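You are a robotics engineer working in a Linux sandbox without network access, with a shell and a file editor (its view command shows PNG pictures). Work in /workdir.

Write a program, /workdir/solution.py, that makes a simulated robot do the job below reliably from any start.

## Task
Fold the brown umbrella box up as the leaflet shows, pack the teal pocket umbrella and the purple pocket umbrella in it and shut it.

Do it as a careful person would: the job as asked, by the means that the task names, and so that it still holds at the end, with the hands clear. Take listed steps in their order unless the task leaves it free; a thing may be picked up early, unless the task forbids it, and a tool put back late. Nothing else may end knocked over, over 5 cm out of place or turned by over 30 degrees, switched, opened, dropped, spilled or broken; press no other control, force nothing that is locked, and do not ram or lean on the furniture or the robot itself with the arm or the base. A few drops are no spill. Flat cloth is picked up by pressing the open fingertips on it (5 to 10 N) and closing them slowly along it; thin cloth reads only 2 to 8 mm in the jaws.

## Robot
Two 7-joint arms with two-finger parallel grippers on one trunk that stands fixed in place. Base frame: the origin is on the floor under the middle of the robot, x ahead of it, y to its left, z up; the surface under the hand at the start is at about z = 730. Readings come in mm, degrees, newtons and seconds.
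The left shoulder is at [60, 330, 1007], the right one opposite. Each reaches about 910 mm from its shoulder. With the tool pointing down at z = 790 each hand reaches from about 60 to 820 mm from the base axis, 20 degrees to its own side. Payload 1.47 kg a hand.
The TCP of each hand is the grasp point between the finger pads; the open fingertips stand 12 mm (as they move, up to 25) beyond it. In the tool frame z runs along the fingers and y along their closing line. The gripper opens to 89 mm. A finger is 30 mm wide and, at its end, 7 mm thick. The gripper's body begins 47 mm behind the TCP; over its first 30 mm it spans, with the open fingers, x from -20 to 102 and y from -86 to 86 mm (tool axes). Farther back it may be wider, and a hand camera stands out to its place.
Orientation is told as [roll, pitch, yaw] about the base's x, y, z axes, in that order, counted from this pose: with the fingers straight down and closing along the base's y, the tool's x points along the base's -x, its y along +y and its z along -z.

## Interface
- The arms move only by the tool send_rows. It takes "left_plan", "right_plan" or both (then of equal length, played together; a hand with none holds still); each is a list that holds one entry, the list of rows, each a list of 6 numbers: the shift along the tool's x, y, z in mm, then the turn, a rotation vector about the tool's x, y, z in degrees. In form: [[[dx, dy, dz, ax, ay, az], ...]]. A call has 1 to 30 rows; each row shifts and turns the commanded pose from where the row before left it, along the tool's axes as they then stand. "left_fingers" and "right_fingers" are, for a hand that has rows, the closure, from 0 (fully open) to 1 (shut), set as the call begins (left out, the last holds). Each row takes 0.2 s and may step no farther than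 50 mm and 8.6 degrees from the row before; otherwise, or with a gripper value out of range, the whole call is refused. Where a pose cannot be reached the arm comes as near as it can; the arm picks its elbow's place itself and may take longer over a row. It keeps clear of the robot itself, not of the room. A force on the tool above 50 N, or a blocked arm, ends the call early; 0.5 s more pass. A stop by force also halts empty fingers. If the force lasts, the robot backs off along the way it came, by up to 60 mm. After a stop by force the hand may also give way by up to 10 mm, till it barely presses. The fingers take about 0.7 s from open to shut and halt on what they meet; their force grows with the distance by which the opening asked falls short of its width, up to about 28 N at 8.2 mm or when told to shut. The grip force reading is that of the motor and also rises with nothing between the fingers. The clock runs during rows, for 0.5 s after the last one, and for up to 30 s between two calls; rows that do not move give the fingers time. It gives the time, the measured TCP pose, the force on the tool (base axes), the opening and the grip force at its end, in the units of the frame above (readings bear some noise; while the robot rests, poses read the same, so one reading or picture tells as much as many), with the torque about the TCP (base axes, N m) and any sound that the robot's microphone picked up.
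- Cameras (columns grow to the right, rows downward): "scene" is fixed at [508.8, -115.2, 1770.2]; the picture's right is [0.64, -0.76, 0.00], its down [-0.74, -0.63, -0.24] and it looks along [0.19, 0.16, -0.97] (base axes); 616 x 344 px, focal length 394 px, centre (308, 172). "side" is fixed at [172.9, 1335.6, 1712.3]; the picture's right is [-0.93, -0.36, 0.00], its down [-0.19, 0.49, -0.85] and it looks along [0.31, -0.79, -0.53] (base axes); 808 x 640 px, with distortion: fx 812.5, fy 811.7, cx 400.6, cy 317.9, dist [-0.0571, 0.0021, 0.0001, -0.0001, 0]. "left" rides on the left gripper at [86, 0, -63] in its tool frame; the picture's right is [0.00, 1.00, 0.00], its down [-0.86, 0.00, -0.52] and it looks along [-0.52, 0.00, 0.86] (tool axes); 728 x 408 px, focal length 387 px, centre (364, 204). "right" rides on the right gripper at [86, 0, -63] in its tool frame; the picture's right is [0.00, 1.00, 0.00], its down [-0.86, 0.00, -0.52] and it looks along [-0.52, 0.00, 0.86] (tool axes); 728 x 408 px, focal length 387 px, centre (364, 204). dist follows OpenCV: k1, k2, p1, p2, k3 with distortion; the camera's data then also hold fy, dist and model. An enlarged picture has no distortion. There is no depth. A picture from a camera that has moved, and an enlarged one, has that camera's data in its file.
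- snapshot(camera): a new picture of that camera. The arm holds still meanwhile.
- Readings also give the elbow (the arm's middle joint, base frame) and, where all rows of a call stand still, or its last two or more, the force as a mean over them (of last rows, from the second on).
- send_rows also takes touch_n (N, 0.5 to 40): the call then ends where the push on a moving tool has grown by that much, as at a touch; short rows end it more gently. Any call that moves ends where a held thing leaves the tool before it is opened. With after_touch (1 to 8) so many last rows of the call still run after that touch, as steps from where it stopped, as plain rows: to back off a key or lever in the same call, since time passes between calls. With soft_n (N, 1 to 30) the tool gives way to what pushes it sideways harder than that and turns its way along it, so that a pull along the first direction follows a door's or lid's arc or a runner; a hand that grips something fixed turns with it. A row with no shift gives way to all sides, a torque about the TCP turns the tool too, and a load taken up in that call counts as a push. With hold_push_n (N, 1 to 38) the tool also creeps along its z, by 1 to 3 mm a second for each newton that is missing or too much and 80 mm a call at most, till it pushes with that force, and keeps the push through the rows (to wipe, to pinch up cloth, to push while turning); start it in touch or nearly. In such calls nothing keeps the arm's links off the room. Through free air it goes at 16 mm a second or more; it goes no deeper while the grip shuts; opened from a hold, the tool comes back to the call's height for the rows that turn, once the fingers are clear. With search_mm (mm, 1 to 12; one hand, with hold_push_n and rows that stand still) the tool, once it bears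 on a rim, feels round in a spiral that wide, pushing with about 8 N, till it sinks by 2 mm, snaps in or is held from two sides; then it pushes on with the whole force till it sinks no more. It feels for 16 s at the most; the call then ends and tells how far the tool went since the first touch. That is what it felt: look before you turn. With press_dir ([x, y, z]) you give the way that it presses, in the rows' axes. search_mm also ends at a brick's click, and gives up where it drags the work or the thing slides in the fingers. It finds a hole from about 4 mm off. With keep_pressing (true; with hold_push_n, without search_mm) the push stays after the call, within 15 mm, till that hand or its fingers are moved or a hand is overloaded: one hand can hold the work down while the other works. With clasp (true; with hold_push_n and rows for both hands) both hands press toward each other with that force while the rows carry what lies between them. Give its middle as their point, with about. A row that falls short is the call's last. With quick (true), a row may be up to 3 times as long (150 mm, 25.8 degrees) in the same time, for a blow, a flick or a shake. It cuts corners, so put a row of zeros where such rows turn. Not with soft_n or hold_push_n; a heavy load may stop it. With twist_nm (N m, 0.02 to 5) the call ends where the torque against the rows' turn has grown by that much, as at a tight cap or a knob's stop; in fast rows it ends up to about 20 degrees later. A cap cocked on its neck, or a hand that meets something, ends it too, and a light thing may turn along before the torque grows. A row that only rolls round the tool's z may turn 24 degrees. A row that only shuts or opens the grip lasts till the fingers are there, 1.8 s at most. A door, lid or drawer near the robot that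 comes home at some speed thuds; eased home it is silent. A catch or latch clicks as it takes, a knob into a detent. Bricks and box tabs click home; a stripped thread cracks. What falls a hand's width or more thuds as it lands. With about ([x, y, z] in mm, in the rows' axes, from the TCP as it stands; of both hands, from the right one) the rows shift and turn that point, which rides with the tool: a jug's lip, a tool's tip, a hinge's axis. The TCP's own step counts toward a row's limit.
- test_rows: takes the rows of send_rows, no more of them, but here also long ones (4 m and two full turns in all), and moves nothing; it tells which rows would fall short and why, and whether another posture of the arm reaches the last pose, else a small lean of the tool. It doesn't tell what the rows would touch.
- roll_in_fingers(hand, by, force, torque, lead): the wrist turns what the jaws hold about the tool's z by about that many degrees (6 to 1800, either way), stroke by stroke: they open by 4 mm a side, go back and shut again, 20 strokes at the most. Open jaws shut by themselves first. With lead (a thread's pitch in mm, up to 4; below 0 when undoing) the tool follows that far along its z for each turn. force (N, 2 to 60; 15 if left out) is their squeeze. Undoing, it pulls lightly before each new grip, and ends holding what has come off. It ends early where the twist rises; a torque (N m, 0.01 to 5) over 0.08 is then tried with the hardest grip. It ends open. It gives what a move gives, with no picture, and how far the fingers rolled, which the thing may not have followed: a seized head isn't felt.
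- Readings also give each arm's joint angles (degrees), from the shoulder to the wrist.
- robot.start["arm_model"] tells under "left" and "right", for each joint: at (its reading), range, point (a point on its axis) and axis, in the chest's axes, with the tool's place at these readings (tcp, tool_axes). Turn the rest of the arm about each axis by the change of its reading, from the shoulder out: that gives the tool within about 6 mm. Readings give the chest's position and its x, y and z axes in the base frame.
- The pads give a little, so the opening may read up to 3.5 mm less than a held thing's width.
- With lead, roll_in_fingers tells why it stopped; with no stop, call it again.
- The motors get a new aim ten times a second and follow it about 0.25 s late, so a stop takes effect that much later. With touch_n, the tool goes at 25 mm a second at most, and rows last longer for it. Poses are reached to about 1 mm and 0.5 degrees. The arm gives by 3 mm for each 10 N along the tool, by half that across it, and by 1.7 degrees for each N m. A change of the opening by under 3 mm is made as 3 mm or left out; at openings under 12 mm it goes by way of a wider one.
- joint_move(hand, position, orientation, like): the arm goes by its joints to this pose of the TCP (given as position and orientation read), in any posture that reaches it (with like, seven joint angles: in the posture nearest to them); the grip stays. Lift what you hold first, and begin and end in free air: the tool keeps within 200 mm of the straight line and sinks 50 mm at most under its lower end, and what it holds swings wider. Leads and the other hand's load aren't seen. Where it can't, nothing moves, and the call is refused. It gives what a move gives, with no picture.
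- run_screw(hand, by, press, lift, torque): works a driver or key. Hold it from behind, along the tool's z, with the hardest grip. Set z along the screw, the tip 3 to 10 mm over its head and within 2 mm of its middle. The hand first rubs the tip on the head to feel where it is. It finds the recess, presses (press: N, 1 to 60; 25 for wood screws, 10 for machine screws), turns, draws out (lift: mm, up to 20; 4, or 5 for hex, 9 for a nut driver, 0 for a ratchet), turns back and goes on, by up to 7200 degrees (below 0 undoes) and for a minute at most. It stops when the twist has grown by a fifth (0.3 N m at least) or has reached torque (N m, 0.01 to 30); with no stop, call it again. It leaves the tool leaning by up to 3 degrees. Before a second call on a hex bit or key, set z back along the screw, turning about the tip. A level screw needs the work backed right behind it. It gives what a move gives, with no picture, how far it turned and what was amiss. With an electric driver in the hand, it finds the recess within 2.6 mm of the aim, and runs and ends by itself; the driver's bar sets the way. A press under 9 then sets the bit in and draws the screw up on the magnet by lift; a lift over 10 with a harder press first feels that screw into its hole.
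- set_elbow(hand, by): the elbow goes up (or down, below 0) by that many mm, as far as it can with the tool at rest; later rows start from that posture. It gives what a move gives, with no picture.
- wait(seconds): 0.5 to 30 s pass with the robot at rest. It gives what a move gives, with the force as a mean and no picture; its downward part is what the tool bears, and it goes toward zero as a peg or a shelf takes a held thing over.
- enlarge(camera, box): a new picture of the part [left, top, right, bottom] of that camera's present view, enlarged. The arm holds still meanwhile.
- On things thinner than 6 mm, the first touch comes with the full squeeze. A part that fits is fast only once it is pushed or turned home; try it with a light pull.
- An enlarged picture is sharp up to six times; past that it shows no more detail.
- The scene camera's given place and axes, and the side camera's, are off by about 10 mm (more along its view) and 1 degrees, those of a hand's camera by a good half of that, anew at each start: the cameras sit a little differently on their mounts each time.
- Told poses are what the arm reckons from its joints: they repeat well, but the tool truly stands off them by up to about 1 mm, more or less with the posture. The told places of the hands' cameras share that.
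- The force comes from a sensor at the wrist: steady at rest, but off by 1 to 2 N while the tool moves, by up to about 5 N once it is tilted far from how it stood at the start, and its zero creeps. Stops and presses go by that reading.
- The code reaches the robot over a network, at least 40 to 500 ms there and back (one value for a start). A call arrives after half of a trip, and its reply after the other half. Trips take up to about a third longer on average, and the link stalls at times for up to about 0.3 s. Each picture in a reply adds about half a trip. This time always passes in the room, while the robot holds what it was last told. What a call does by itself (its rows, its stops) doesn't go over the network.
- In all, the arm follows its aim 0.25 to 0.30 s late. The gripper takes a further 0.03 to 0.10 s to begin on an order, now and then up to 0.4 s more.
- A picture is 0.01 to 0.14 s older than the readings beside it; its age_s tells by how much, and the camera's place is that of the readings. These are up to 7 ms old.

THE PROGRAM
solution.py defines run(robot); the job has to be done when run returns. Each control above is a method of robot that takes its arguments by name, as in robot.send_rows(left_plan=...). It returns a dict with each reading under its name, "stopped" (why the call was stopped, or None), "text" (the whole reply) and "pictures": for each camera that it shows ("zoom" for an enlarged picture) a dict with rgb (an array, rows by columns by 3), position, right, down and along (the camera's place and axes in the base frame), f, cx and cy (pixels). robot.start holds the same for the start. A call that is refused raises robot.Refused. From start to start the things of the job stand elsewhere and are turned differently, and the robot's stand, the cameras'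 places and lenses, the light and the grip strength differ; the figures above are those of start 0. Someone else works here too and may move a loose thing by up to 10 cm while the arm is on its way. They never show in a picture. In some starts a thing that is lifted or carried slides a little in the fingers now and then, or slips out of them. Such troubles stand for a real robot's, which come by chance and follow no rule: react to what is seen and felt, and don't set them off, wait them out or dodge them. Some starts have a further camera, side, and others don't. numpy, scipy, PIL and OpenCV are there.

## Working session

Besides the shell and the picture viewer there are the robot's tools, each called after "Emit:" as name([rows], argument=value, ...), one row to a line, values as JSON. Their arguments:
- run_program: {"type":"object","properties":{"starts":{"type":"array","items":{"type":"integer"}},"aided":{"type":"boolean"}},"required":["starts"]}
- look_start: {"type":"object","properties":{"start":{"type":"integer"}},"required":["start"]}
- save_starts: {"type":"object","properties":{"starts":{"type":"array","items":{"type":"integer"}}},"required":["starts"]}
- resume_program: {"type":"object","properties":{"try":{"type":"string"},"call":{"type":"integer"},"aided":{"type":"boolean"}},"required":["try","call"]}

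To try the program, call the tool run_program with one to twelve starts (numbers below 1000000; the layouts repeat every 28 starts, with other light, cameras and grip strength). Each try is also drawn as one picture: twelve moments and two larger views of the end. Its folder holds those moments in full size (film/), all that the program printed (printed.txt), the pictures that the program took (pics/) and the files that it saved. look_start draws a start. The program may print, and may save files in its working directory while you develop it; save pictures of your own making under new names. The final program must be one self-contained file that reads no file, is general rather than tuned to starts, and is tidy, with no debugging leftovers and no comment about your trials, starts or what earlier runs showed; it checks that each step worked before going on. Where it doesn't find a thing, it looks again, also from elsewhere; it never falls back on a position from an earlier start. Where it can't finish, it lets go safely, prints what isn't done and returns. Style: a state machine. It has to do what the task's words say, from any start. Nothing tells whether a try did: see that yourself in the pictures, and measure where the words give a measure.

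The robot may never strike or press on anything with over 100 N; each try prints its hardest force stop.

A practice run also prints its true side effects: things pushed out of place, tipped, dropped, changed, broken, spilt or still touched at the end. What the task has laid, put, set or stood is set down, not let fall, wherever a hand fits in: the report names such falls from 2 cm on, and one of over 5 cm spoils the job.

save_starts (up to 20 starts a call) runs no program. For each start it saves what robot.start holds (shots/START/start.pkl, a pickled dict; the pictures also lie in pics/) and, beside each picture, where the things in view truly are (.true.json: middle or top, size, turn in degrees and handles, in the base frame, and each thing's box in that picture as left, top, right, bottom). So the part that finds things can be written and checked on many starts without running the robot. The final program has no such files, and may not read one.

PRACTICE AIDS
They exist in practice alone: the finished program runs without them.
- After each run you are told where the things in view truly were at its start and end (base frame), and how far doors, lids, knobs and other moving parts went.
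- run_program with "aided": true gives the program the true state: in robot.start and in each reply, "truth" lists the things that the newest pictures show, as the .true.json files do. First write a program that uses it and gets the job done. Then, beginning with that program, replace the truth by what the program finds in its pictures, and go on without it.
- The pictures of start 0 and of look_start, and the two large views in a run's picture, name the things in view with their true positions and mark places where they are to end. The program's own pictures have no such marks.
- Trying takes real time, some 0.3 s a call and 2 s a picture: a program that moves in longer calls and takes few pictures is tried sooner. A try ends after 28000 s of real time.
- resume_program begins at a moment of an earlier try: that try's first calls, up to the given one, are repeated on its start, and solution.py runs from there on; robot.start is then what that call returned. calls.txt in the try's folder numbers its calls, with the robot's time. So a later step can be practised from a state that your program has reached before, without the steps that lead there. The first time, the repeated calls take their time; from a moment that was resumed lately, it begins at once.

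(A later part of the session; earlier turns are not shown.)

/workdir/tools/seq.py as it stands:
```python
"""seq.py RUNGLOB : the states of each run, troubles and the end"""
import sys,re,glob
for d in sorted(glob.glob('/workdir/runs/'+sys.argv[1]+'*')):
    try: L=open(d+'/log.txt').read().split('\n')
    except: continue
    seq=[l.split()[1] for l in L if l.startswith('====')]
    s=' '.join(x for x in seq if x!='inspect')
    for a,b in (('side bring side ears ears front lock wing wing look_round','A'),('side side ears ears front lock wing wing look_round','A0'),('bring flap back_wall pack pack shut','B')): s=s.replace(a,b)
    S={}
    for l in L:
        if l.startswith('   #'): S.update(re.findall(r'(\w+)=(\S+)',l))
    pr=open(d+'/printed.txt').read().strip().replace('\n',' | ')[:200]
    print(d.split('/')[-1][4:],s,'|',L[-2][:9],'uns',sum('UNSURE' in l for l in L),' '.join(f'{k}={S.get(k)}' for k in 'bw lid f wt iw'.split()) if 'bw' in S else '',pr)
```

```bash
cd /workdir; cat src/c_vision.py
```

```text
# ---------------------------------------------------------------- seeing

# Colours as (log red/green, log green/blue); the things' are counted from the table's.
TABLE_COLOUR = np.array([-0.10, 0.12])
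COLOURS = {'card': (0.27, 0.18), 'teal': (-0.48, -0.12), 'purple': (0.38, -0.56)}
SLEEVE_LEVEL = {'teal': 0.27, 'purple': 0.5}


def table_colour(colours):
    """The table's colour under a camera's cast: a common one, near the usual, with the card's beside it."""
    cell, reach = 0.03, 20
    counts = np.histogram2d(*(colours - TABLE_COLOUR).T, (np.arange(-reach, reach + 2) - 0.5) * cell)[0]
    counts = cv2.GaussianBlur(counts / max(len(colours), 1), (0, 0), 1)
    casts = np.stack(np.mgrid[-reach:reach + 1, -reach:reach + 1], -1) * cell
    usual = np.exp(-(casts @ heading(40) / 0.15) ** 2 - (casts @ heading(130) / 0.08) ** 2)
    card = np.roll(counts, -np.round(np.divide(COLOURS['card'], cell)).astype(int), (0, 1))
    table = TABLE_COLOUR + casts.reshape(-1, 2)[(counts * (card + 0.002) * usual).argmax()]
    near = colours[np.linalg.norm(colours - table, axis=1) < 0.06]
    return np.median(near, axis=0) if len(near) else table


class View:
    """A picture, its camera and how much each pixel looks like the table or a thing."""

    def __init__(self, picture, mount):
        self.f = picture['f']
        self.centre = np.array([picture['cx'], picture['cy']]) - 0.5
        self.position = np.array(picture['position'], float)
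        self.axes = Rotation.from_matrix(np.array([picture[k] for k in ('right', 'down', 'along')]).T).as_matrix()
        self.mount = mount
        smooth = cv2.GaussianBlur(picture['rgb'].astype(np.float32), (0, 0), 0.9) + 4
        self.grey = smooth.mean(axis=2)
        self.size = np.array(self.grey.shape[::-1])
        colour = np.log(smooth[..., :2] / smooth[..., 1:])
        self.colour = (colour - table_colour(colour[self.grey > 60][::3])).astype(np.float32)
        warmth, tinge = self.likeness('card'), self.unlikeness('card')
        table = (np.abs(warmth) < 0.5) & (np.abs(tinge + 0.3 * warmth) < 0.22)
        bright = np.percentile(self.grey[table], 80) if table.any() else 150
        self.table = table & (self.grey > 0.33 * bright)
        self.card = self.mask('card') & (self.grey > 0.27 * bright)
        self.evidence = np.where(self.card, 1, np.where(self.table, -1, -0.15)).astype(np.float32)

    def likeness(self, thing):
        """0 on the table, about 1 on the thing; a warm lamp shifts both toward the card's."""
        colour = np.array(COLOURS[thing], np.float32)
        return self.colour @ colour / (colour @ colour)

    def unlikeness(self, thing):
        colour = np.array(COLOURS[thing], np.float32)
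        return self.colour @ (colour[1], -colour[0]) / (colour @ colour)

    def mask(self, thing):
        along = self.likeness(thing)
        return (along > 0.6) & (along < 2.6) & (np.abs(self.unlikeness(thing)) < 0.4 * along) & (self.grey > 22)

    def camera(self, mount=None):
        """The true place and axes. A mount is the camera's shift and turn on the hand, then the arm's on the table."""
        mount = self.mount if mount is None else mount
        position = self.position + self.axes @ mount[:3] + (*mount[6:8], 0)
        return position, turned([*mount[8:], 0]) @ self.axes @ turned(mount[3:6])

    def pixels(self, points, mount=None):
        position, axes = self.camera(mount)
        local = (points - position) @ axes
        depth = np.where(local[..., 2:] > 10, local[..., 2:], np.nan)
        return self.centre + self.f * local[..., :2] / depth

    def on_plane(self, pixels, z):
        position, axes = self.camera()
        rays = np.c_[(pixels - self.centre) / self.f, np.ones(len(pixels))] @ axes.T
        return position + rays * (z - position[2]) / rays[:, 2:]

    def inside(self, pixels, margin=0):
        return ((pixels >= margin) & (pixels <= self.size - 1 - margin)).all(axis=-1)

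    def sample(self, image, pixels):
        pixels = np.nan_to_num(pixels, nan=-9.0)
        return map_coordinates(image.astype(np.float32), [pixels[..., 1], pixels[..., 0]], order=1, cval=0)

    def drawn(self, solids):
        """The pixels that convex solids, given by their corners' pixels, cover."""
        image = np.zeros(self.grey.shape, np.uint8)
        for corners in solids:
            if np.isfinite(corners).all():
                cv2.fillConvexPoly(image, cv2.convexHull(np.round(corners * 8).astype(np.int32)), 1, shift=3)
        return image


def outline(view, solids):
    """Points on the silhouette, each a share of the way between two corners, with the outward normal."""
    first, second, share, normals, offset = [], [], [], [], 0
    for corners in solids:
        if np.isfinite(corners).all():
            hull = cv2.convexHull(corners.astype(np.float32), returnPoints=False)[:, 0]
            for i, j in zip(hull, np.roll(hull, -1)):
                step = corners[j] - corners[i]
                count = int(min(np.linalg.norm(step), 3000) / 6)
                if count:
                    first += [offset + i] * count
                    second += [offset + j] * count
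                    share += list((np.arange(count) + 0.5) / count)
                    normals += [np.array([step[1], -step[0]]) / np.linalg.norm(step)] * count
        offset += len(corners)
    first, second = np.array(first, int), np.array(second, int)
    share, normals = np.array(share).reshape(-1, 1), np.array(normals).reshape(-1, 2)
    corners = np.vstack(solids)
    points = corners[first] * (1 - share) + corners[second] * share
    covered = view.drawn(solids)
    keep = view.inside(points, 6)
    for distance in (2.5, 6):
        keep &= view.sample(covered, points + distance * normals) < 0.1
    return first[keep], second[keep], share[keep], normals[keep], points[keep]


def nearest_edges(view, points, normals, reach):
    """How far along each normal the card gives way to the table (nan where it doesn't),
    and whether the picture there tells either way."""
    steps = np.arange(-reach - 4, reach + 5)
    lines = points[:, None] + steps[None, :, None] * normals[:, None]
    level = view.sample(view.likeness('card'), lines)
    body, table = view.sample(view.card, lines) > 0.5, view.sample(view.table, lines) > 0.5
    inner = np.maximum(level[:, 1:-7], level[:, 2:-6])
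    middle = level[:, 8:] + 0.5
    before, after = level[:, 4:-4] - middle, level[:, 5:-3] - middle
    edge = (before > 0) & (after <= 0) & (inner > middle + 0.1) & (body[:, 1:-7] | body[:, 2:-6]) & table[:, 8:]
    offsets = np.where(edge, steps[4:-4] + before / np.maximum(before - after, 1e-6), np.inf)
    offsets = offsets[np.arange(len(points)), np.abs(offsets).argmin(axis=1)]
    telling = table[:, reach] | (body[:, reach + 8] & body[:, reach]) | (np.abs(offsets) < 3)
    return np.where(np.isfinite(offsets), offsets, np.nan), telling


def fit(views, project, start, spread, reaches=(24, 16, 10, 6, 4)):
    """Move a model's parameters till its silhouette lies on the card's.

    project(parameters, view) gives the pixels of the solids' corners. Returns the parameters, their
    uncertainty, and for each view the share of its outline that agrees.
    """
    start, spread = np.array(start, float), np.array(spread, float)
    x = start.copy()
    for reach in reaches:
        slopes, misses, agreement = [], [], []
        for view in views:
            solids = project(x, view)
            first, second, share, normals, points = outline(view, solids)
            offsets, telling = nearest_edges(view, points, normals, reach)
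            agreement.append((np.abs(offsets) < 2.5).sum() / max(telling.sum(), 20))
            shifts = [np.vstack(project(x + change, view)) - np.vstack(solids) for change in np.eye(len(x)) * 0.01]
            slope = np.array([((d[first] * (1 - share) + d[second] * share) * normals).sum(axis=1) for d in shifts]).T / 0.01
            found = np.isfinite(offsets) & np.isfinite(slope).all(axis=1)
            slopes.append(slope[found])
            misses.append(offsets[found])
        slope, miss = np.vstack(slopes), np.concatenate(misses)
        step = np.zeros(len(x))
        for width in (reach, reach / 2, reach / 4, reach / 5):
            weight = 0.2 / (1 + ((miss - slope @ step) / width) ** 2) ** 2
            information = slope.T @ (slope * weight[:, None]) + np.diag(spread ** -2)
            step = np.linalg.solve(information, slope.T @ (miss * weight) + (start - x) / spread ** 2)
        x += step
    return x, np.sqrt(np.diag(np.linalg.inv(information))), np.array(agreement)


def search_box(views, folds, around, span, turn):
    """The place near a given one where most of the model lies on card and least of it on the table."""
    cell, storey, size = 5, 15, 62
    steps = span // cell
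    axis = np.arange(-steps - size, steps + size + 1) * cell
    points = box_points(folds)
    layers = np.round(np.maximum(points[:, 2], 0) / storey).astype(int)
    grid = np.stack(np.meshgrid(axis, axis, np.arange(layers.max() + 1) * storey, indexing='ij'), -1) + around[:3]
    evidence = sum(view.sample(view.evidence, view.pixels(grid)) for view in views)
    windows = sliding_window_view(evidence, (2 * steps + 1,) * 2, axis=(0, 1))
    found = []
    for yaw in around[3] + np.arange(-turn, turn + 1, 3):
        i, j, _ = np.round(points @ about_z(yaw).T / cell).astype(int).T + size
        score = windows[i, j, layers].sum(axis=0)
        shift = (np.array(np.unravel_index(score.argmax(), score.shape)) - steps) * cell
        found.append((score.max(), *(around[:2] + shift), around[2], yaw))
    return np.array(max(found)[1:])


def fit_box(views, place, folds, loose):
    """The box's place and folds, and whether the pictures bear them out."""
    def project(x, view):
        solids = box_solids({**folds, **dict(zip(loose, x[3:]))})
        return [view.pixels(placed(solid, [x[0], x[1], place[2], x[2]])) for solid in solids]

    start = [*place[[0, 1, 3]], *(folds[name] for name in loose)]
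    x, doubt, agreement = fit(views, project, start, [15, 15, 5] + [8] * len(loose))
    sure = agreement.min() > 0.7 and (doubt[:3] < (1.5, 1.5, 0.8)).all()
    return np.array([x[0], x[1], place[2], x[2]]), {**folds, **dict(zip(loose, x[3:]))}, sure


def better_folds(views, place, folds, rivals):
    """The rival set of folds whose silhouette fits clearly better than the given one, if there is one."""
    def score(change):
        solids = placed(np.vstack(box_solids({**folds, **change})), place)
        return sum((view.drawn(np.split(view.pixels(solids), SPLITS)) * view.evidence).sum() for view in views)

    best = max(rivals, key=score, default={})
    return best if score(best) > score({}) + 500 else None


def calibrate(views, place):
    """The flat blank's place and how each hand's camera truly sits, from views by hand."""
    solids = box_solids({})
    offset = {id(view): 4 + 10 * k for k, hand in enumerate(HANDS) for view in views[hand]}

    def project(x, view):
        mount = x[offset[id(view)]:][:10]
        return [view.pixels(placed(solid, x[:4]), mount) for solid in solids]

    spread = [20, 20, 1, 5] + [5, 5, 9, 0.7, 0.7, 0.7, 0.7, 0.7, 0.2, 0.2] * 2
    x, _, agreement = fit(views['left'] + views['right'], project, [*place, *np.zeros(20)], spread,
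                          (36, 30, 24, 18, 12, 12, 8, 8, 6, 4, 4))
    return x[:4], {'left': x[4:14], 'right': x[14:]}, agreement.min() > 0.6 and agreement.mean() > 0.85


def find_table_edge(views, z):
    """The table's near edge as (x where y = 0, direction of its inward normal), or None."""
    rims = []
    for view in views:
        table = cv2.morphologyEx(view.table.astype(np.uint8), cv2.MORPH_OPEN, np.ones((9, 9), np.uint8))
        for contour in cv2.findContours(table, cv2.RETR_EXTERNAL, cv2.CHAIN_APPROX_NONE)[0]:
            pixels = contour[:, 0].astype(float)
            if cv2.contourArea(contour) > 4000:
                rims.append(view.on_plane(pixels[view.inside(pixels, 3)], z)[:, :2])
    rim = np.vstack(rims + [np.zeros((0, 2))])
    rim = rim[(np.abs(rim[:, 1]) < 500) & (rim[:, 0] > 100) & (rim[:, 0] < 700)]
    found = [(0, 0, 0)]
    for angle in np.arange(-20, 20.1, 0.5):
        counts, borders = np.histogram(rim @ heading(angle), np.arange(100, 600, 2))
        counts = np.convolve(counts, [1, 1, 1], 'same') - 0.5 * np.cumsum(np.r_[np.zeros(5), counts[:-5]])
        found.append((counts.max(), (borders[counts.argmax()] + 1) / heading(angle)[0], angle))
    count, x, angle = max(found)
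    return np.array([x, angle]) if count > 150 else None


def match_umbrella(view, colour, place):
    """Shift an umbrella's place along its length to where sleeve, band and handle fit best: (score, place)."""
    along = np.arange(-140, 140.1, 0.5)
    parts = [along < end for end in (-100, -88, -76, -18, -2, 55.5, 58, 78, 90, 100)]
    sleeve = np.select(parts, [0, -1, 0, 1, -1, 1, -1, -1, 0, 0])[80:-80]
    handle = np.select(parts, [0, -1, 0, 0, 0, 0, 0, 1, 0, -1])[80:-80]
    line = view.pixels(placed([(s, 0, 27.5) for s in along], place))
    coloured = np.clip(4 * (view.sample(view.likeness(colour), line) - SLEEVE_LEVEL[colour]), -1, 1)
    bare = 1 - 2 * view.sample(view.table | (view.likeness('card') > 0.55), line)
    seen = view.inside(line)
    score = (np.correlate(coloured * seen, sleeve, 'valid') + np.correlate(bare * seen, handle, 'valid')) / 400
    return score.max(), place + np.r_[heading(place[3]) * (score.argmax() - 80) * 0.5, 0, 0]


def find_umbrella(view, colour, floor):
    """An umbrella lying at the height floor, as (x, y, floor, direction of its handle), or None.

    The two parts of its sleeve, either side of the band, give its middle line.
    """
    mask = cv2.morphologyEx(view.mask(colour).astype(np.uint8), cv2.MORPH_OPEN, np.ones((5, 5), np.uint8))
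    _, labels, stats, _ = cv2.connectedComponentsWithStats(mask)
    pieces = []
    for label in 1 + np.argsort(-stats[1:, cv2.CC_STAT_AREA])[:4]:
        if stats[label, cv2.CC_STAT_AREA] > 60:
            pixels = cv2.convexHull(np.argwhere(labels == label)[:, ::-1].astype(np.float32))[:, 0]
            pieces.append(np.float32(view.on_plane(pixels, floor + 14)[:, :2]))
    found = [(0, None)]
    for pair in combinations(pieces, 2):
        centre, sizes, angle = cv2.minAreaRect(np.vstack(pair))
        angle += 90 * (sizes[1] > sizes[0])
        stagger = np.subtract(*(cv2.minAreaRect(piece)[0] for piece in pair)) @ heading(angle + 90)
        if 36 < min(sizes) < 58 and 100 < max(sizes) < 175 and abs(stagger) < 12:
            found += [match_umbrella(view, colour, np.array([*centre, floor, yaw])) for yaw in (angle, angle + 180)]
    score, place = max(found, key=lambda entry: entry[0])
    return place if score > 0.6 else None
```

```bash
cd /workdir; python3 tools/seq.py 041_start2000; grep -n "STATE\|state" runs/041_start2000/log.txt | head -80; ls runs/041_start2000; cat dev/wrap.py
```

```text
start2000 survey side bring side ears ears look_round ears front look_round front front front clear_way front bring front | END t587 uns 8  ears: the box is not where it was | front: the side wall is not between the fingers | Gave up at the step "front". Not done: folding the box, packing the teal umbrella, packing the purple umbrella, sh
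calls.txt
film
film.png
log.txt
p002_left.png
p003_right.png
p005_left.png
p006_right.png
p008_left.png
p009_right.png
p011_left.png
p012_right.png
p015_left.png
p016_right.png
p021_right.png
p035_left.png
p036_right.png
p044_left.png
p045_right.png
p050_left.png
p064_left.png
p065_right.png
p070_left.png
p084_left.png
p085_right.png
p090_right.png
p094_left.png
p096_right.png
p098_left.png
p099_right.png
p101_left.png
p102_right.png
p104_left.png
p105_right.png
p110_right.png
p124_left.png
p125_right.png
p134_left.png
p136_right.png
p138_left.png
p139_right.png
p141_left.png
p142_right.png
p144_left.png
p145_right.png
p152_left.png
p163_left.png
p164_right.png
p171_left.png
p182_left.png
p183_right.png
p190_left.png
p201_left.png
p202_right.png
p204_left.png
p206_left.png
p216_left.png
p217_right.png
p224_left.png
p235_left.png
p236_right.png
p244_left.png
p245_right.png
p252_left.png
p263_left.png
p264_right.png
p265_scene.png
pics
pics.pkl
printed.txt
solution.py
states.pkl


# ================= development wrapper (never part of the final program)
import pickle as _pk, base64 as _b64, traceback as _tb, time as _time
np.set_printoptions(suppress=True, precision=1, linewidth=220)
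_LOG = open('log.txt', 'w')
def _log(*a): print(*a, file=_LOG, flush=True)
def _f(a, n=1): return ','.join('%.*f' % (n, x) for x in np.ravel(a))
def _short(k): return {'lid': 'lid'}.get(k) or ''.join(w[0] for w in k.split()) + ('g' if 'wing' in k else '')
class _Proxy:
    def __init__(s, robot):
        s.r = robot; s.start = robot.start; s.Refused = robot.Refused; s.n = 0; s.job = None; s.T = {}; s.old = {}; s.t = 0; s.depth = 0; s.pics = []
        s.take(robot.start)
    def take(s, r):
        t = r.get('truth')
        for x in (t['things'] if isinstance(t, dict) else t or []):
            s.T[x['name'].replace('brown umbrella box', '').replace(' pocket umbrella', '').replace('lid ', '').strip() or 'box'] = x
    def changes(s):
        N = {_short(k): int(round(v['now'])) for k, v in sorted(s.T.items()) if 'now' in v}
        for k in ('box', 'teal', 'purple'):
            if k in s.T: t = s.T[k]; N[k] = '%d,%d,%d/%d/%d' % (*t['centre'], wrapped(t['yaw'] + 90), t['tilt'])
        o = ' '.join('%s=%s' % (k, v) for k, v in N.items() if s.old.get(k, 0) != v); s.old = N
        return o
    def err(s, place, name='box'):
        if name not in s.T or place is None: return ''
        t = s.T[name]
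        return 'err %s/%.1f' % (_f(about_z(-place[3])[:2, :2] @ (place[:2] - t['centre'][:2])), wrapped(place[3] - t['yaw'] - 90))
    def call(s, name, **kw):
        r = getattr(s.r, name)(**kw); s.n += 1; s.take(r); s.t = r.get('time', s.t); j = s.job
        if name == 'snapshot':
            s.pics.append(dict(n=s.n, camera=kw['camera'], picture={k: v for k, v in r['pictures'][kw['camera']].items() if k != 'rgb'}, truth=dict(s.T), state=s.state,
                               box=j.box.copy(), folds=dict(j.folds), mount=j.mounts[kw['camera']].copy(), stack=list(s.stack)))
            cv2.imwrite('p%03d_%s.png' % (s.n, kw['camera']), r['pictures'][kw['camera']]['rgb'][..., ::-1]); _pk.dump(s.pics, open('pics.pkl', 'wb'))
            _log('   #%d pic %s %s' % (s.n, kw['camera'], s.changes()))
            return r
        o = '   #%d t%.0f' % (s.n, s.t); keep = j.arms.reading; j.arms.reading = r
        for h in HANDS:
            if h + '_plan' in kw or name == 'wait' and np.linalg.norm(j.arms.force(h)) > 1.5:
                o += ' %s %s F%s g%.0f' % (h[0].upper(), _f(j.where(h, (0, 0, tip_length(j.arms.gap(h))))), _f(about_z(-j.box[3]) @ j.arms.force(h)), j.arms.gap(h)) + ('/%.0fN' % r[h + '_finger_force'] if 'lock_front' in s.stack else '')
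        j.arms.reading = keep
        if name in ('set_elbow', 'joint_move') or max(np.abs(r[h + '_joint angles'])[[0, 6]].max() for h in HANDS) > 168: o += ' %s J %s | %s' % (name, *(_f(r[h + '_joint angles'], 0) for h in HANDS))
        if r.get('stopped'): o += ' STOP ' + ('touch' if 'as much' in r['stopped'] else 'left' if 'held thing' in r['stopped'] else r['stopped'][:90])
        o += ''.join(' [%s: %s]' % (k[:24], str(v)[:110]) for k, v in r.items() if 'heard' in k or 'out of reach' in k)
        _log(o, s.changes())
        return r
    def __getattr__(s, name): return lambda **kw: s.call(name, **kw)
def _trace(cls, name, P, after=None):
    f = getattr(cls, name)
    def g(self, *a, **k):
        _log('%s(%s)' % (name, ' '.join(x if isinstance(x, str) else _f(x, 0) for x in a if isinstance(x, (str, int, float, np.ndarray)))))
        P.stack.append(name)
        try: out = f(self, *a, **k)
        except Trouble as e:
            if not getattr(e, 'told', 0): _log('TROUBLE in', name, e); e.told = 1
            raise
        finally: P.stack.pop()
        if after: _log('   ->', after(self, out, *a))
        return out
    setattr(cls, name, g)
def run(robot):
    P = _Proxy(robot); P.stack = []; P.state = ''; job = P.job = Job(P); saved = {}
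    for name in ('find_box', 'check_box', 'hold', 'hold_side', 'let_go', 'slide', 'fold_ear', 'true_up_side', 'roll_front', 'lock_front', 'lift_lid', 'grasp', 'set_down', 'carry', 'fold_up', 'get_clear', 'lower_lid', 'tuck_flap', 'press_lid', *_TRACED):
        if hasattr(Job, name): _trace(Job, name, P)
    _trace(Job, 'find_umbrella', P, lambda s, o, c: '%s %s' % (o, P.err(o, c)))
    fb = fit_box
    def fb2(views, place, folds, loose):
        p, f, sure = fb(views, place, folds, loose)
        _log('   fit', _f(p), P.err(p), 'sure' if sure else 'UNSURE', _FITINFO[0], ' '.join('%s=%.0f' % (_short(k), v) + ('(%+.0f)' % (v - P.T[k]['now']) if k in P.T else '') for k, v in f.items() if k in loose))
        return p, f, sure
    ft = fit; _FITINFO = ['']
    def ft2(*a):
        x, d, g = ft(*a); _FITINFO[0] = 'sd %s ag %s' % (_f(d[:3]), _f(g, 2))
        if len(a) > 4: _log('   calib', _f(x), P.err(x[:4]), _FITINFO[0])
        return x, d, g
    globals().update(fit_box=fb2, fit=ft2)
    def state_wrapper(name):
        f = getattr(Job, name)
        def g(self):
            P.state = name; _log('==== %s call %d t%.0f cpu%.0f' % (name, P.n, P.t, _time.process_time()), self.part if name != 'inspect' else 'J %s | %s' % tuple(_f(self.arms.reading[h + '_joint angles'], 0) for h in HANDS))
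            d = {k: v for k, v in vars(self).items() if k not in ('robot', 'arms')}
            saved[P.n] = _pk.dumps((name, d, self.arms.aim)); _pk.dump(saved, open('states.pkl', 'wb'))
            return f(self)
        setattr(Job, name, g)
    for name in _STATES:
        if hasattr(Job, name): state_wrapper(name)
    state = 'survey'
    if _RESUME:
        P.n = _RESUME[0]; state, d, aim = _pk.loads(_b64.b64decode(_RESUME[1])); vars(job).update(d); job.arms.aim = aim or job.arms.aim
    if _EXTRA: exec(_EXTRA, globals(), dict(P=P, job=job))
    try: job.work(state)
    except SystemExit: pass
    except Exception: _log(_tb.format_exc()); print(_tb.format_exc()[-600:])
    P.old = {}; P.call('snapshot', camera='scene'); _log('END t%.0f' % P.t)
```

```bash
cd /workdir; awk '/==== front/{c++} c>=1' runs/041_start2000/log.txt | cut -c1-210 | head -120
```

```text
==== front call 125 t250 cpu8 left
hold_side(right)
   #126 t254 R 24.9,-103.8,59.8 F-0.3,-0.1,0.2 g34 
   #127 t257 R 24.3,-103.6,10.7 F-0.0,0.1,0.2 g34 
   #128 t258 R 24.6,-101.6,10.4 F-0.1,-0.0,-0.1 g14 
   #129 t260 R 24.3,-101.8,-1.4 F-0.1,-0.1,0.4 g14 STOP touch 
   #130 t261 R 24.4,-101.8,-0.7 F-0.1,0.1,0.0 g0 
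TROUBLE in hold_side the side wall is not between the fingers
get_clear()
let_go(right)
   #131 t263 R 24.6,-101.9,95.1 F-0.1,-0.1,-0.1 g0 
let_go(left)
   #132 t264 L 92.2,177.6,206.9 F0.3,-0.3,0.1 g89 
==== look_round call 132 t264 cpu8 left
find_umbrella(teal)
   #133 t268 L 204.8,299.1,187.8 F0.4,-0.3,0.2 g89 R 29.9,-135.4,165.4 F0.0,0.0,0.0 g0 
   #134 pic left 
   -> [520.7 243.7 730.2  13. ] err 0.6,-0.5/-0.0
find_umbrella(purple)
   #135 t272 L 30.3,135.5,177.9 F0.2,-0.3,0.3 g89 R 241.1,-237.5,186.7 F-0.2,0.1,0.1 g89 
   #136 pic right 
   -> [ 517.  -292.7  730.2  359.9] err 0.0,1.3/-0.1
==== inspect call 136 t272 cpu9 J 24,-12,13,137,3,54,120 | 22,8,-19,114,3,59,2
find_box()
   #137 t275 L 30.6,135.4,177.8 F0.3,-0.5,0.3 g89 R 30.3,-135.4,176.7 F0.1,0.1,0.0 g89 
   #138 pic left 
   #139 pic right 
   fit 342.6,-65.8,730.2,3.8 err -76.5,-58.8/2.8 UNSURE sd 3.9,3.1,0.9 ag 0.04,0.05 ls=89(+5) lfe=78(-0) lbe=90(+0) rs=87(+4) rfe=74(-1) rbe=88(-0)
   fit 414.1,-2.7,730.2,0.4 err -0.9,-0.7/-0.6 sure sd 0.6,0.2,0.1 ag 1.00,0.99 ls=88(+4) lfe=78(-0) lbe=90(+0) rs=86(+3) rfe=75(-0) rbe=88(-1)
   #140 t278 L 30.4,135.8,287.4 F0.4,-0.6,0.0 g89 R 30.6,-135.8,286.8 F0.1,-0.1,-0.4 g89 
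   #141 pic left 
   #142 pic right 
   fit 415.0,-2.4,730.2,0.4 err 0.0,-0.4/-0.6 sure sd 0.4,0.2,0.1 ag 1.00,1.00 ls=86(+2) lfe=76(-2) lbe=92(+2) rs=85(+2) rfe=75(-0) rbe=89(-0)
   #143 t281 L 30.2,135.2,177.3 F0.5,-0.5,0.3 g89 R 30.3,-135.3,177.2 F0.0,0.1,0.1 g89 
   #144 pic left 
   #145 pic right 
   fit 414.8,-2.4,730.2,0.4 err -0.2,-0.4/-0.6 sure sd 0.3,0.2,0.1 ag 1.00,0.94 ls=87(+3) lfe=77(-1) lbe=90(+0) rs=86(+3) rfe=74(-1) rbe=89(+0)
==== front call 145 t281 cpu10 left
hold_side(right)
   #146 t286 R 25.8,-103.8,60.0 F0.0,0.3,-0.1 g34 
   #147 t288 R 24.8,-103.5,9.5 F-0.1,-0.1,0.0 g34 
   #148 t290 R 24.8,-101.5,9.4 F-0.1,-0.1,0.2 g14 box=415,-1,731/1/0
   #149 t292 R 24.9,-101.1,1.4 F-0.2,-0.1,0.9 g14 STOP touch 
   #150 t293 R 24.8,-101.2,1.6 F-0.1,0.1,0.2 g3 rs=90 box=415,-1,732/1/0
   #151 t295 R 25.7,-100.5,1.3 F-5.7,-3.8,17.6 g3 box=416,0,731/1/0
check_box(left)
   #152 pic left 
   fit 416.2,-0.8,730.2,0.6 err 0.2,-0.8/-0.4 sure sd 0.3,0.2,0.1 ag 1.00 ls=88(+4) lfe=77(-1) lbe=90(+0) rs=93(+3) rfe=72(-3) rbe=90(+2)
roll_front(left)
   #153 t298 L -178.5,25.3,35.1 F0.5,-0.3,0.0 g0 
   #154 t301 L -175.3,24.7,-16.2 F0.7,-0.5,0.1 g0 
   #155 t308 L -77.4,25.4,73.1 F0.5,-0.4,-0.1 g0 fw=5 iw=-1 wt=11 box=421,1,731/0/0
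   #156 t314 L -29.9,24.9,29.7 F0.8,-0.5,0.0 g0 
   #157 t318 L -44.6,24.8,9.8 F0.9,-0.6,-0.1 g0 
   #158 t324 R 25.4,-101.7,1.1 F-1.2,-1.4,19.1 g3 
   #159 t327 L -25.2,25.2,79.4 F0.8,-0.5,0.0 g0 box=420,1,731/0/0
let_go(right)
   #160 t328 R 25.0,-102.8,-2.3 F1.6,-1.3,13.3 g34 rs=83 box=421,5,731/0/0
   #161 t330 R 21.0,-103.6,87.6 F-0.0,-0.1,0.0 g33 box=420,5,731/0/0
==== inspect call 161 t330 cpu10 J 24,5,16,138,12,32,120 | 31,6,-0,133,0,42,30
find_box()
   #162 t333 L 30.6,135.8,176.0 F0.5,-0.5,0.1 g89 R 30.8,-134.5,177.1 F0.0,0.0,0.0 g89 
   #163 pic left 
   #164 pic right 
   fit 420.3,4.3,730.2,-0.2 err 0.3,-0.7/-0.2 UNSURE sd 0.3,0.2,0.1 ag 0.75,0.62 fw=84(+79) wt=60(+49) iw=36(+37) ls=86(+3) lfe=77(-0) lbe=90(+0) rs=86(+4) rfe=74(-1) rbe=89(-0)
   fit 420.2,4.3,730.2,-0.2 err 0.2,-0.7/-0.2 sure sd 0.3,0.2,0.1 ag 1.00,0.84 fw=4(-1) wt=12(+1) iw=7(+8) ls=87(+3) lfe=77(-0) lbe=90(+0) rs=86(+4) rfe=74(-1) rbe=88(-0)
==== front call 164 t333 cpu11 left
hold_side(right)
   #165 t338 R 25.1,-103.5,59.8 F-0.0,0.2,0.2 g34 
   #166 t341 R 24.8,-103.5,9.9 F-0.1,-0.0,0.1 g34 
   #167 t342 R 25.2,-102.3,9.3 F0.0,-0.1,0.1 g14 
   #168 t344 R 24.8,-101.3,1.2 F-0.1,-0.1,0.6 g14 STOP touch 
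   #169 t345 R 24.8,-101.3,1.5 F-0.1,-0.0,0.2 g3 rs=90 box=420,6,732/0/0
   #170 t347 R 25.9,-100.8,1.4 F-5.9,-4.0,17.7 g3 box=421,6,731/0/0
check_box(left)
   #171 pic left 
   fit 421.8,6.0,730.2,0.0 err 0.8,0.0/0.0 sure sd 0.3,0.3,0.1 ag 1.00 fw=4(-1) wt=12(+1) iw=7(+8) ls=88(+4) lfe=77(-0) lbe=90(+0) rs=93(+3) rfe=73(-2) rbe=90(+1)
roll_front(left)
   #172 t350 L -177.1,24.6,34.9 F0.5,-0.4,0.2 g0 box=422,7,731/0/0
   #173 t354 L -175.1,24.5,-16.7 F0.8,-0.6,0.2 g0 
   #174 t360 L -77.1,24.8,72.7 F0.5,-0.6,0.1 g0 fw=6 ls=83 rs=89 wt=14 box=426,8,731/-1/0
   #175 t367 L -28.6,24.8,30.2 F0.6,-0.7,0.3 g0 box=425,8,731/0/0
   #176 t371 L -43.4,24.9,9.5 F0.7,-0.7,0.2 g0 
   #177 t377 R 25.0,-101.8,0.9 F-1.5,-1.3,19.0 g3 
   #178 t380 L -23.5,25.1,79.3 F0.7,-0.5,0.1 g0 
let_go(right)
   #179 t381 R 24.7,-103.0,-2.0 F0.2,-1.6,14.7 g35 rs=83 box=425,11,731/0/0
   #180 t382 R 21.0,-104.0,86.4 F-0.1,0.0,-0.1 g33 box=425,11,731/-1/0
==== inspect call 180 t382 cpu11 J 24,5,15,137,12,32,119 | 29,7,2,131,0,42,31
find_box()
   #181 t387 L 30.7,134.8,176.2 F0.4,-0.4,0.1 g89 R 30.2,-134.3,176.9 F-0.1,0.0,0.0 g89 
   #182 pic left 
   #183 pic right 
   fit 424.8,10.4,730.2,-0.7 err -0.2,-0.6/0.3 UNSURE sd 0.3,0.2,0.1 ag 0.74,0.69 fw=83(+77) wt=60(+46) iw=36(+37) ls=86(+3) lfe=77(-0) lbe=90(+1) rs=86(+3) rfe=74(-1) rbe=89(+0)
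   fit 424.8,10.4,730.2,-0.7 err -0.2,-0.6/0.3 sure sd 0.3,0.2,0.1 ag 1.00,0.98 fw=4(-2) wt=12(-1) iw=7(+8) ls=86(+3) lfe=77(-0) lbe=90(+1) rs=86(+3) rfe=74(-1) rbe=89(+0)
==== front call 183 t387 cpu12 left
hold_side(right)
   #184 t391 R 25.1,-103.2,59.3 F-0.1,-0.1,-0.2 g34 
   #185 t394 R 25.1,-103.3,10.4 F-0.1,0.1,0.1 g34 
   #186 t395 R 25.9,-101.5,9.6 F-0.1,-0.2,0.2 g14 
   #187 t397 R 25.6,-101.5,1.2 F-0.2,-0.3,0.9 g14 STOP touch 
   #188 t399 R 25.6,-101.5,1.5 F0.0,-0.0,0.1 g3 rs=90 box=424,12,732/0/0
   #189 t400 R 26.1,-100.8,1.4 F-5.6,-4.0,17.6 g3 box=424,12,731/0/0
check_box(left)
   #190 pic left 
   fit 425.1,11.8,730.2,-0.1 err 1.1,-0.2/-0.1 sure sd 0.3,0.3,0.1 ag 1.00 fw=5(-1) wt=12(-2) iw=7(+8) ls=87(+4) lfe=77(-0) lbe=90(+1) rs=93(+3) rfe=72(-2) rbe=90(+2)
roll_front(left)
   #191 t403 L -178.6,25.2,34.8 F0.4,-0.5,0.3 g0 box=425,12,731/0/0
   #192 t406 L -176.6,25.0,-16.7 F0.6,-0.5,0.2 g0 box=425,13,731/0/0
   #193 t413 L -77.5,24.7,72.4 F0.5,-0.4,0.2 g0 wt=15 box=429,14,731/-1/0
   #194 t420 L -29.6,25.3,29.3 F0.7,-0.6,0.1 g0 box=429,14,731/0/0
   #195 t424 L -44.9,25.0,8.4 F0.6,-0.5,0.1 g0 
   #196 t429 R 25.6,-101.7,1.1 F-1.4,-1.3,18.9 g3 
   #197 t432 L -25.2,25.2,78.6 F0.6,-0.2,0.0 g0 
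let_go(right)
   #198 t434 R 25.2,-103.4,-2.1 F0.7,-1.4,13.8 g34 rs=83 box=429,16,731/-1/0
   #199 t435 R 22.1,-103.8,87.0 F-0.0,0.2,-0.2 g33 box=428,17,732/-1/0
==== inspect call 199 t435 cpu12 J 24,5,14,138,12,32,117 | 28,8,4,130,-1,42,33
find_box()
   #200 t438 L 30.8,135.5,176.5 F0.4,-0.4,0.2 g89 R 30.0,-134.8,177.4 F-0.0,0.2,-0.2 g89 
```

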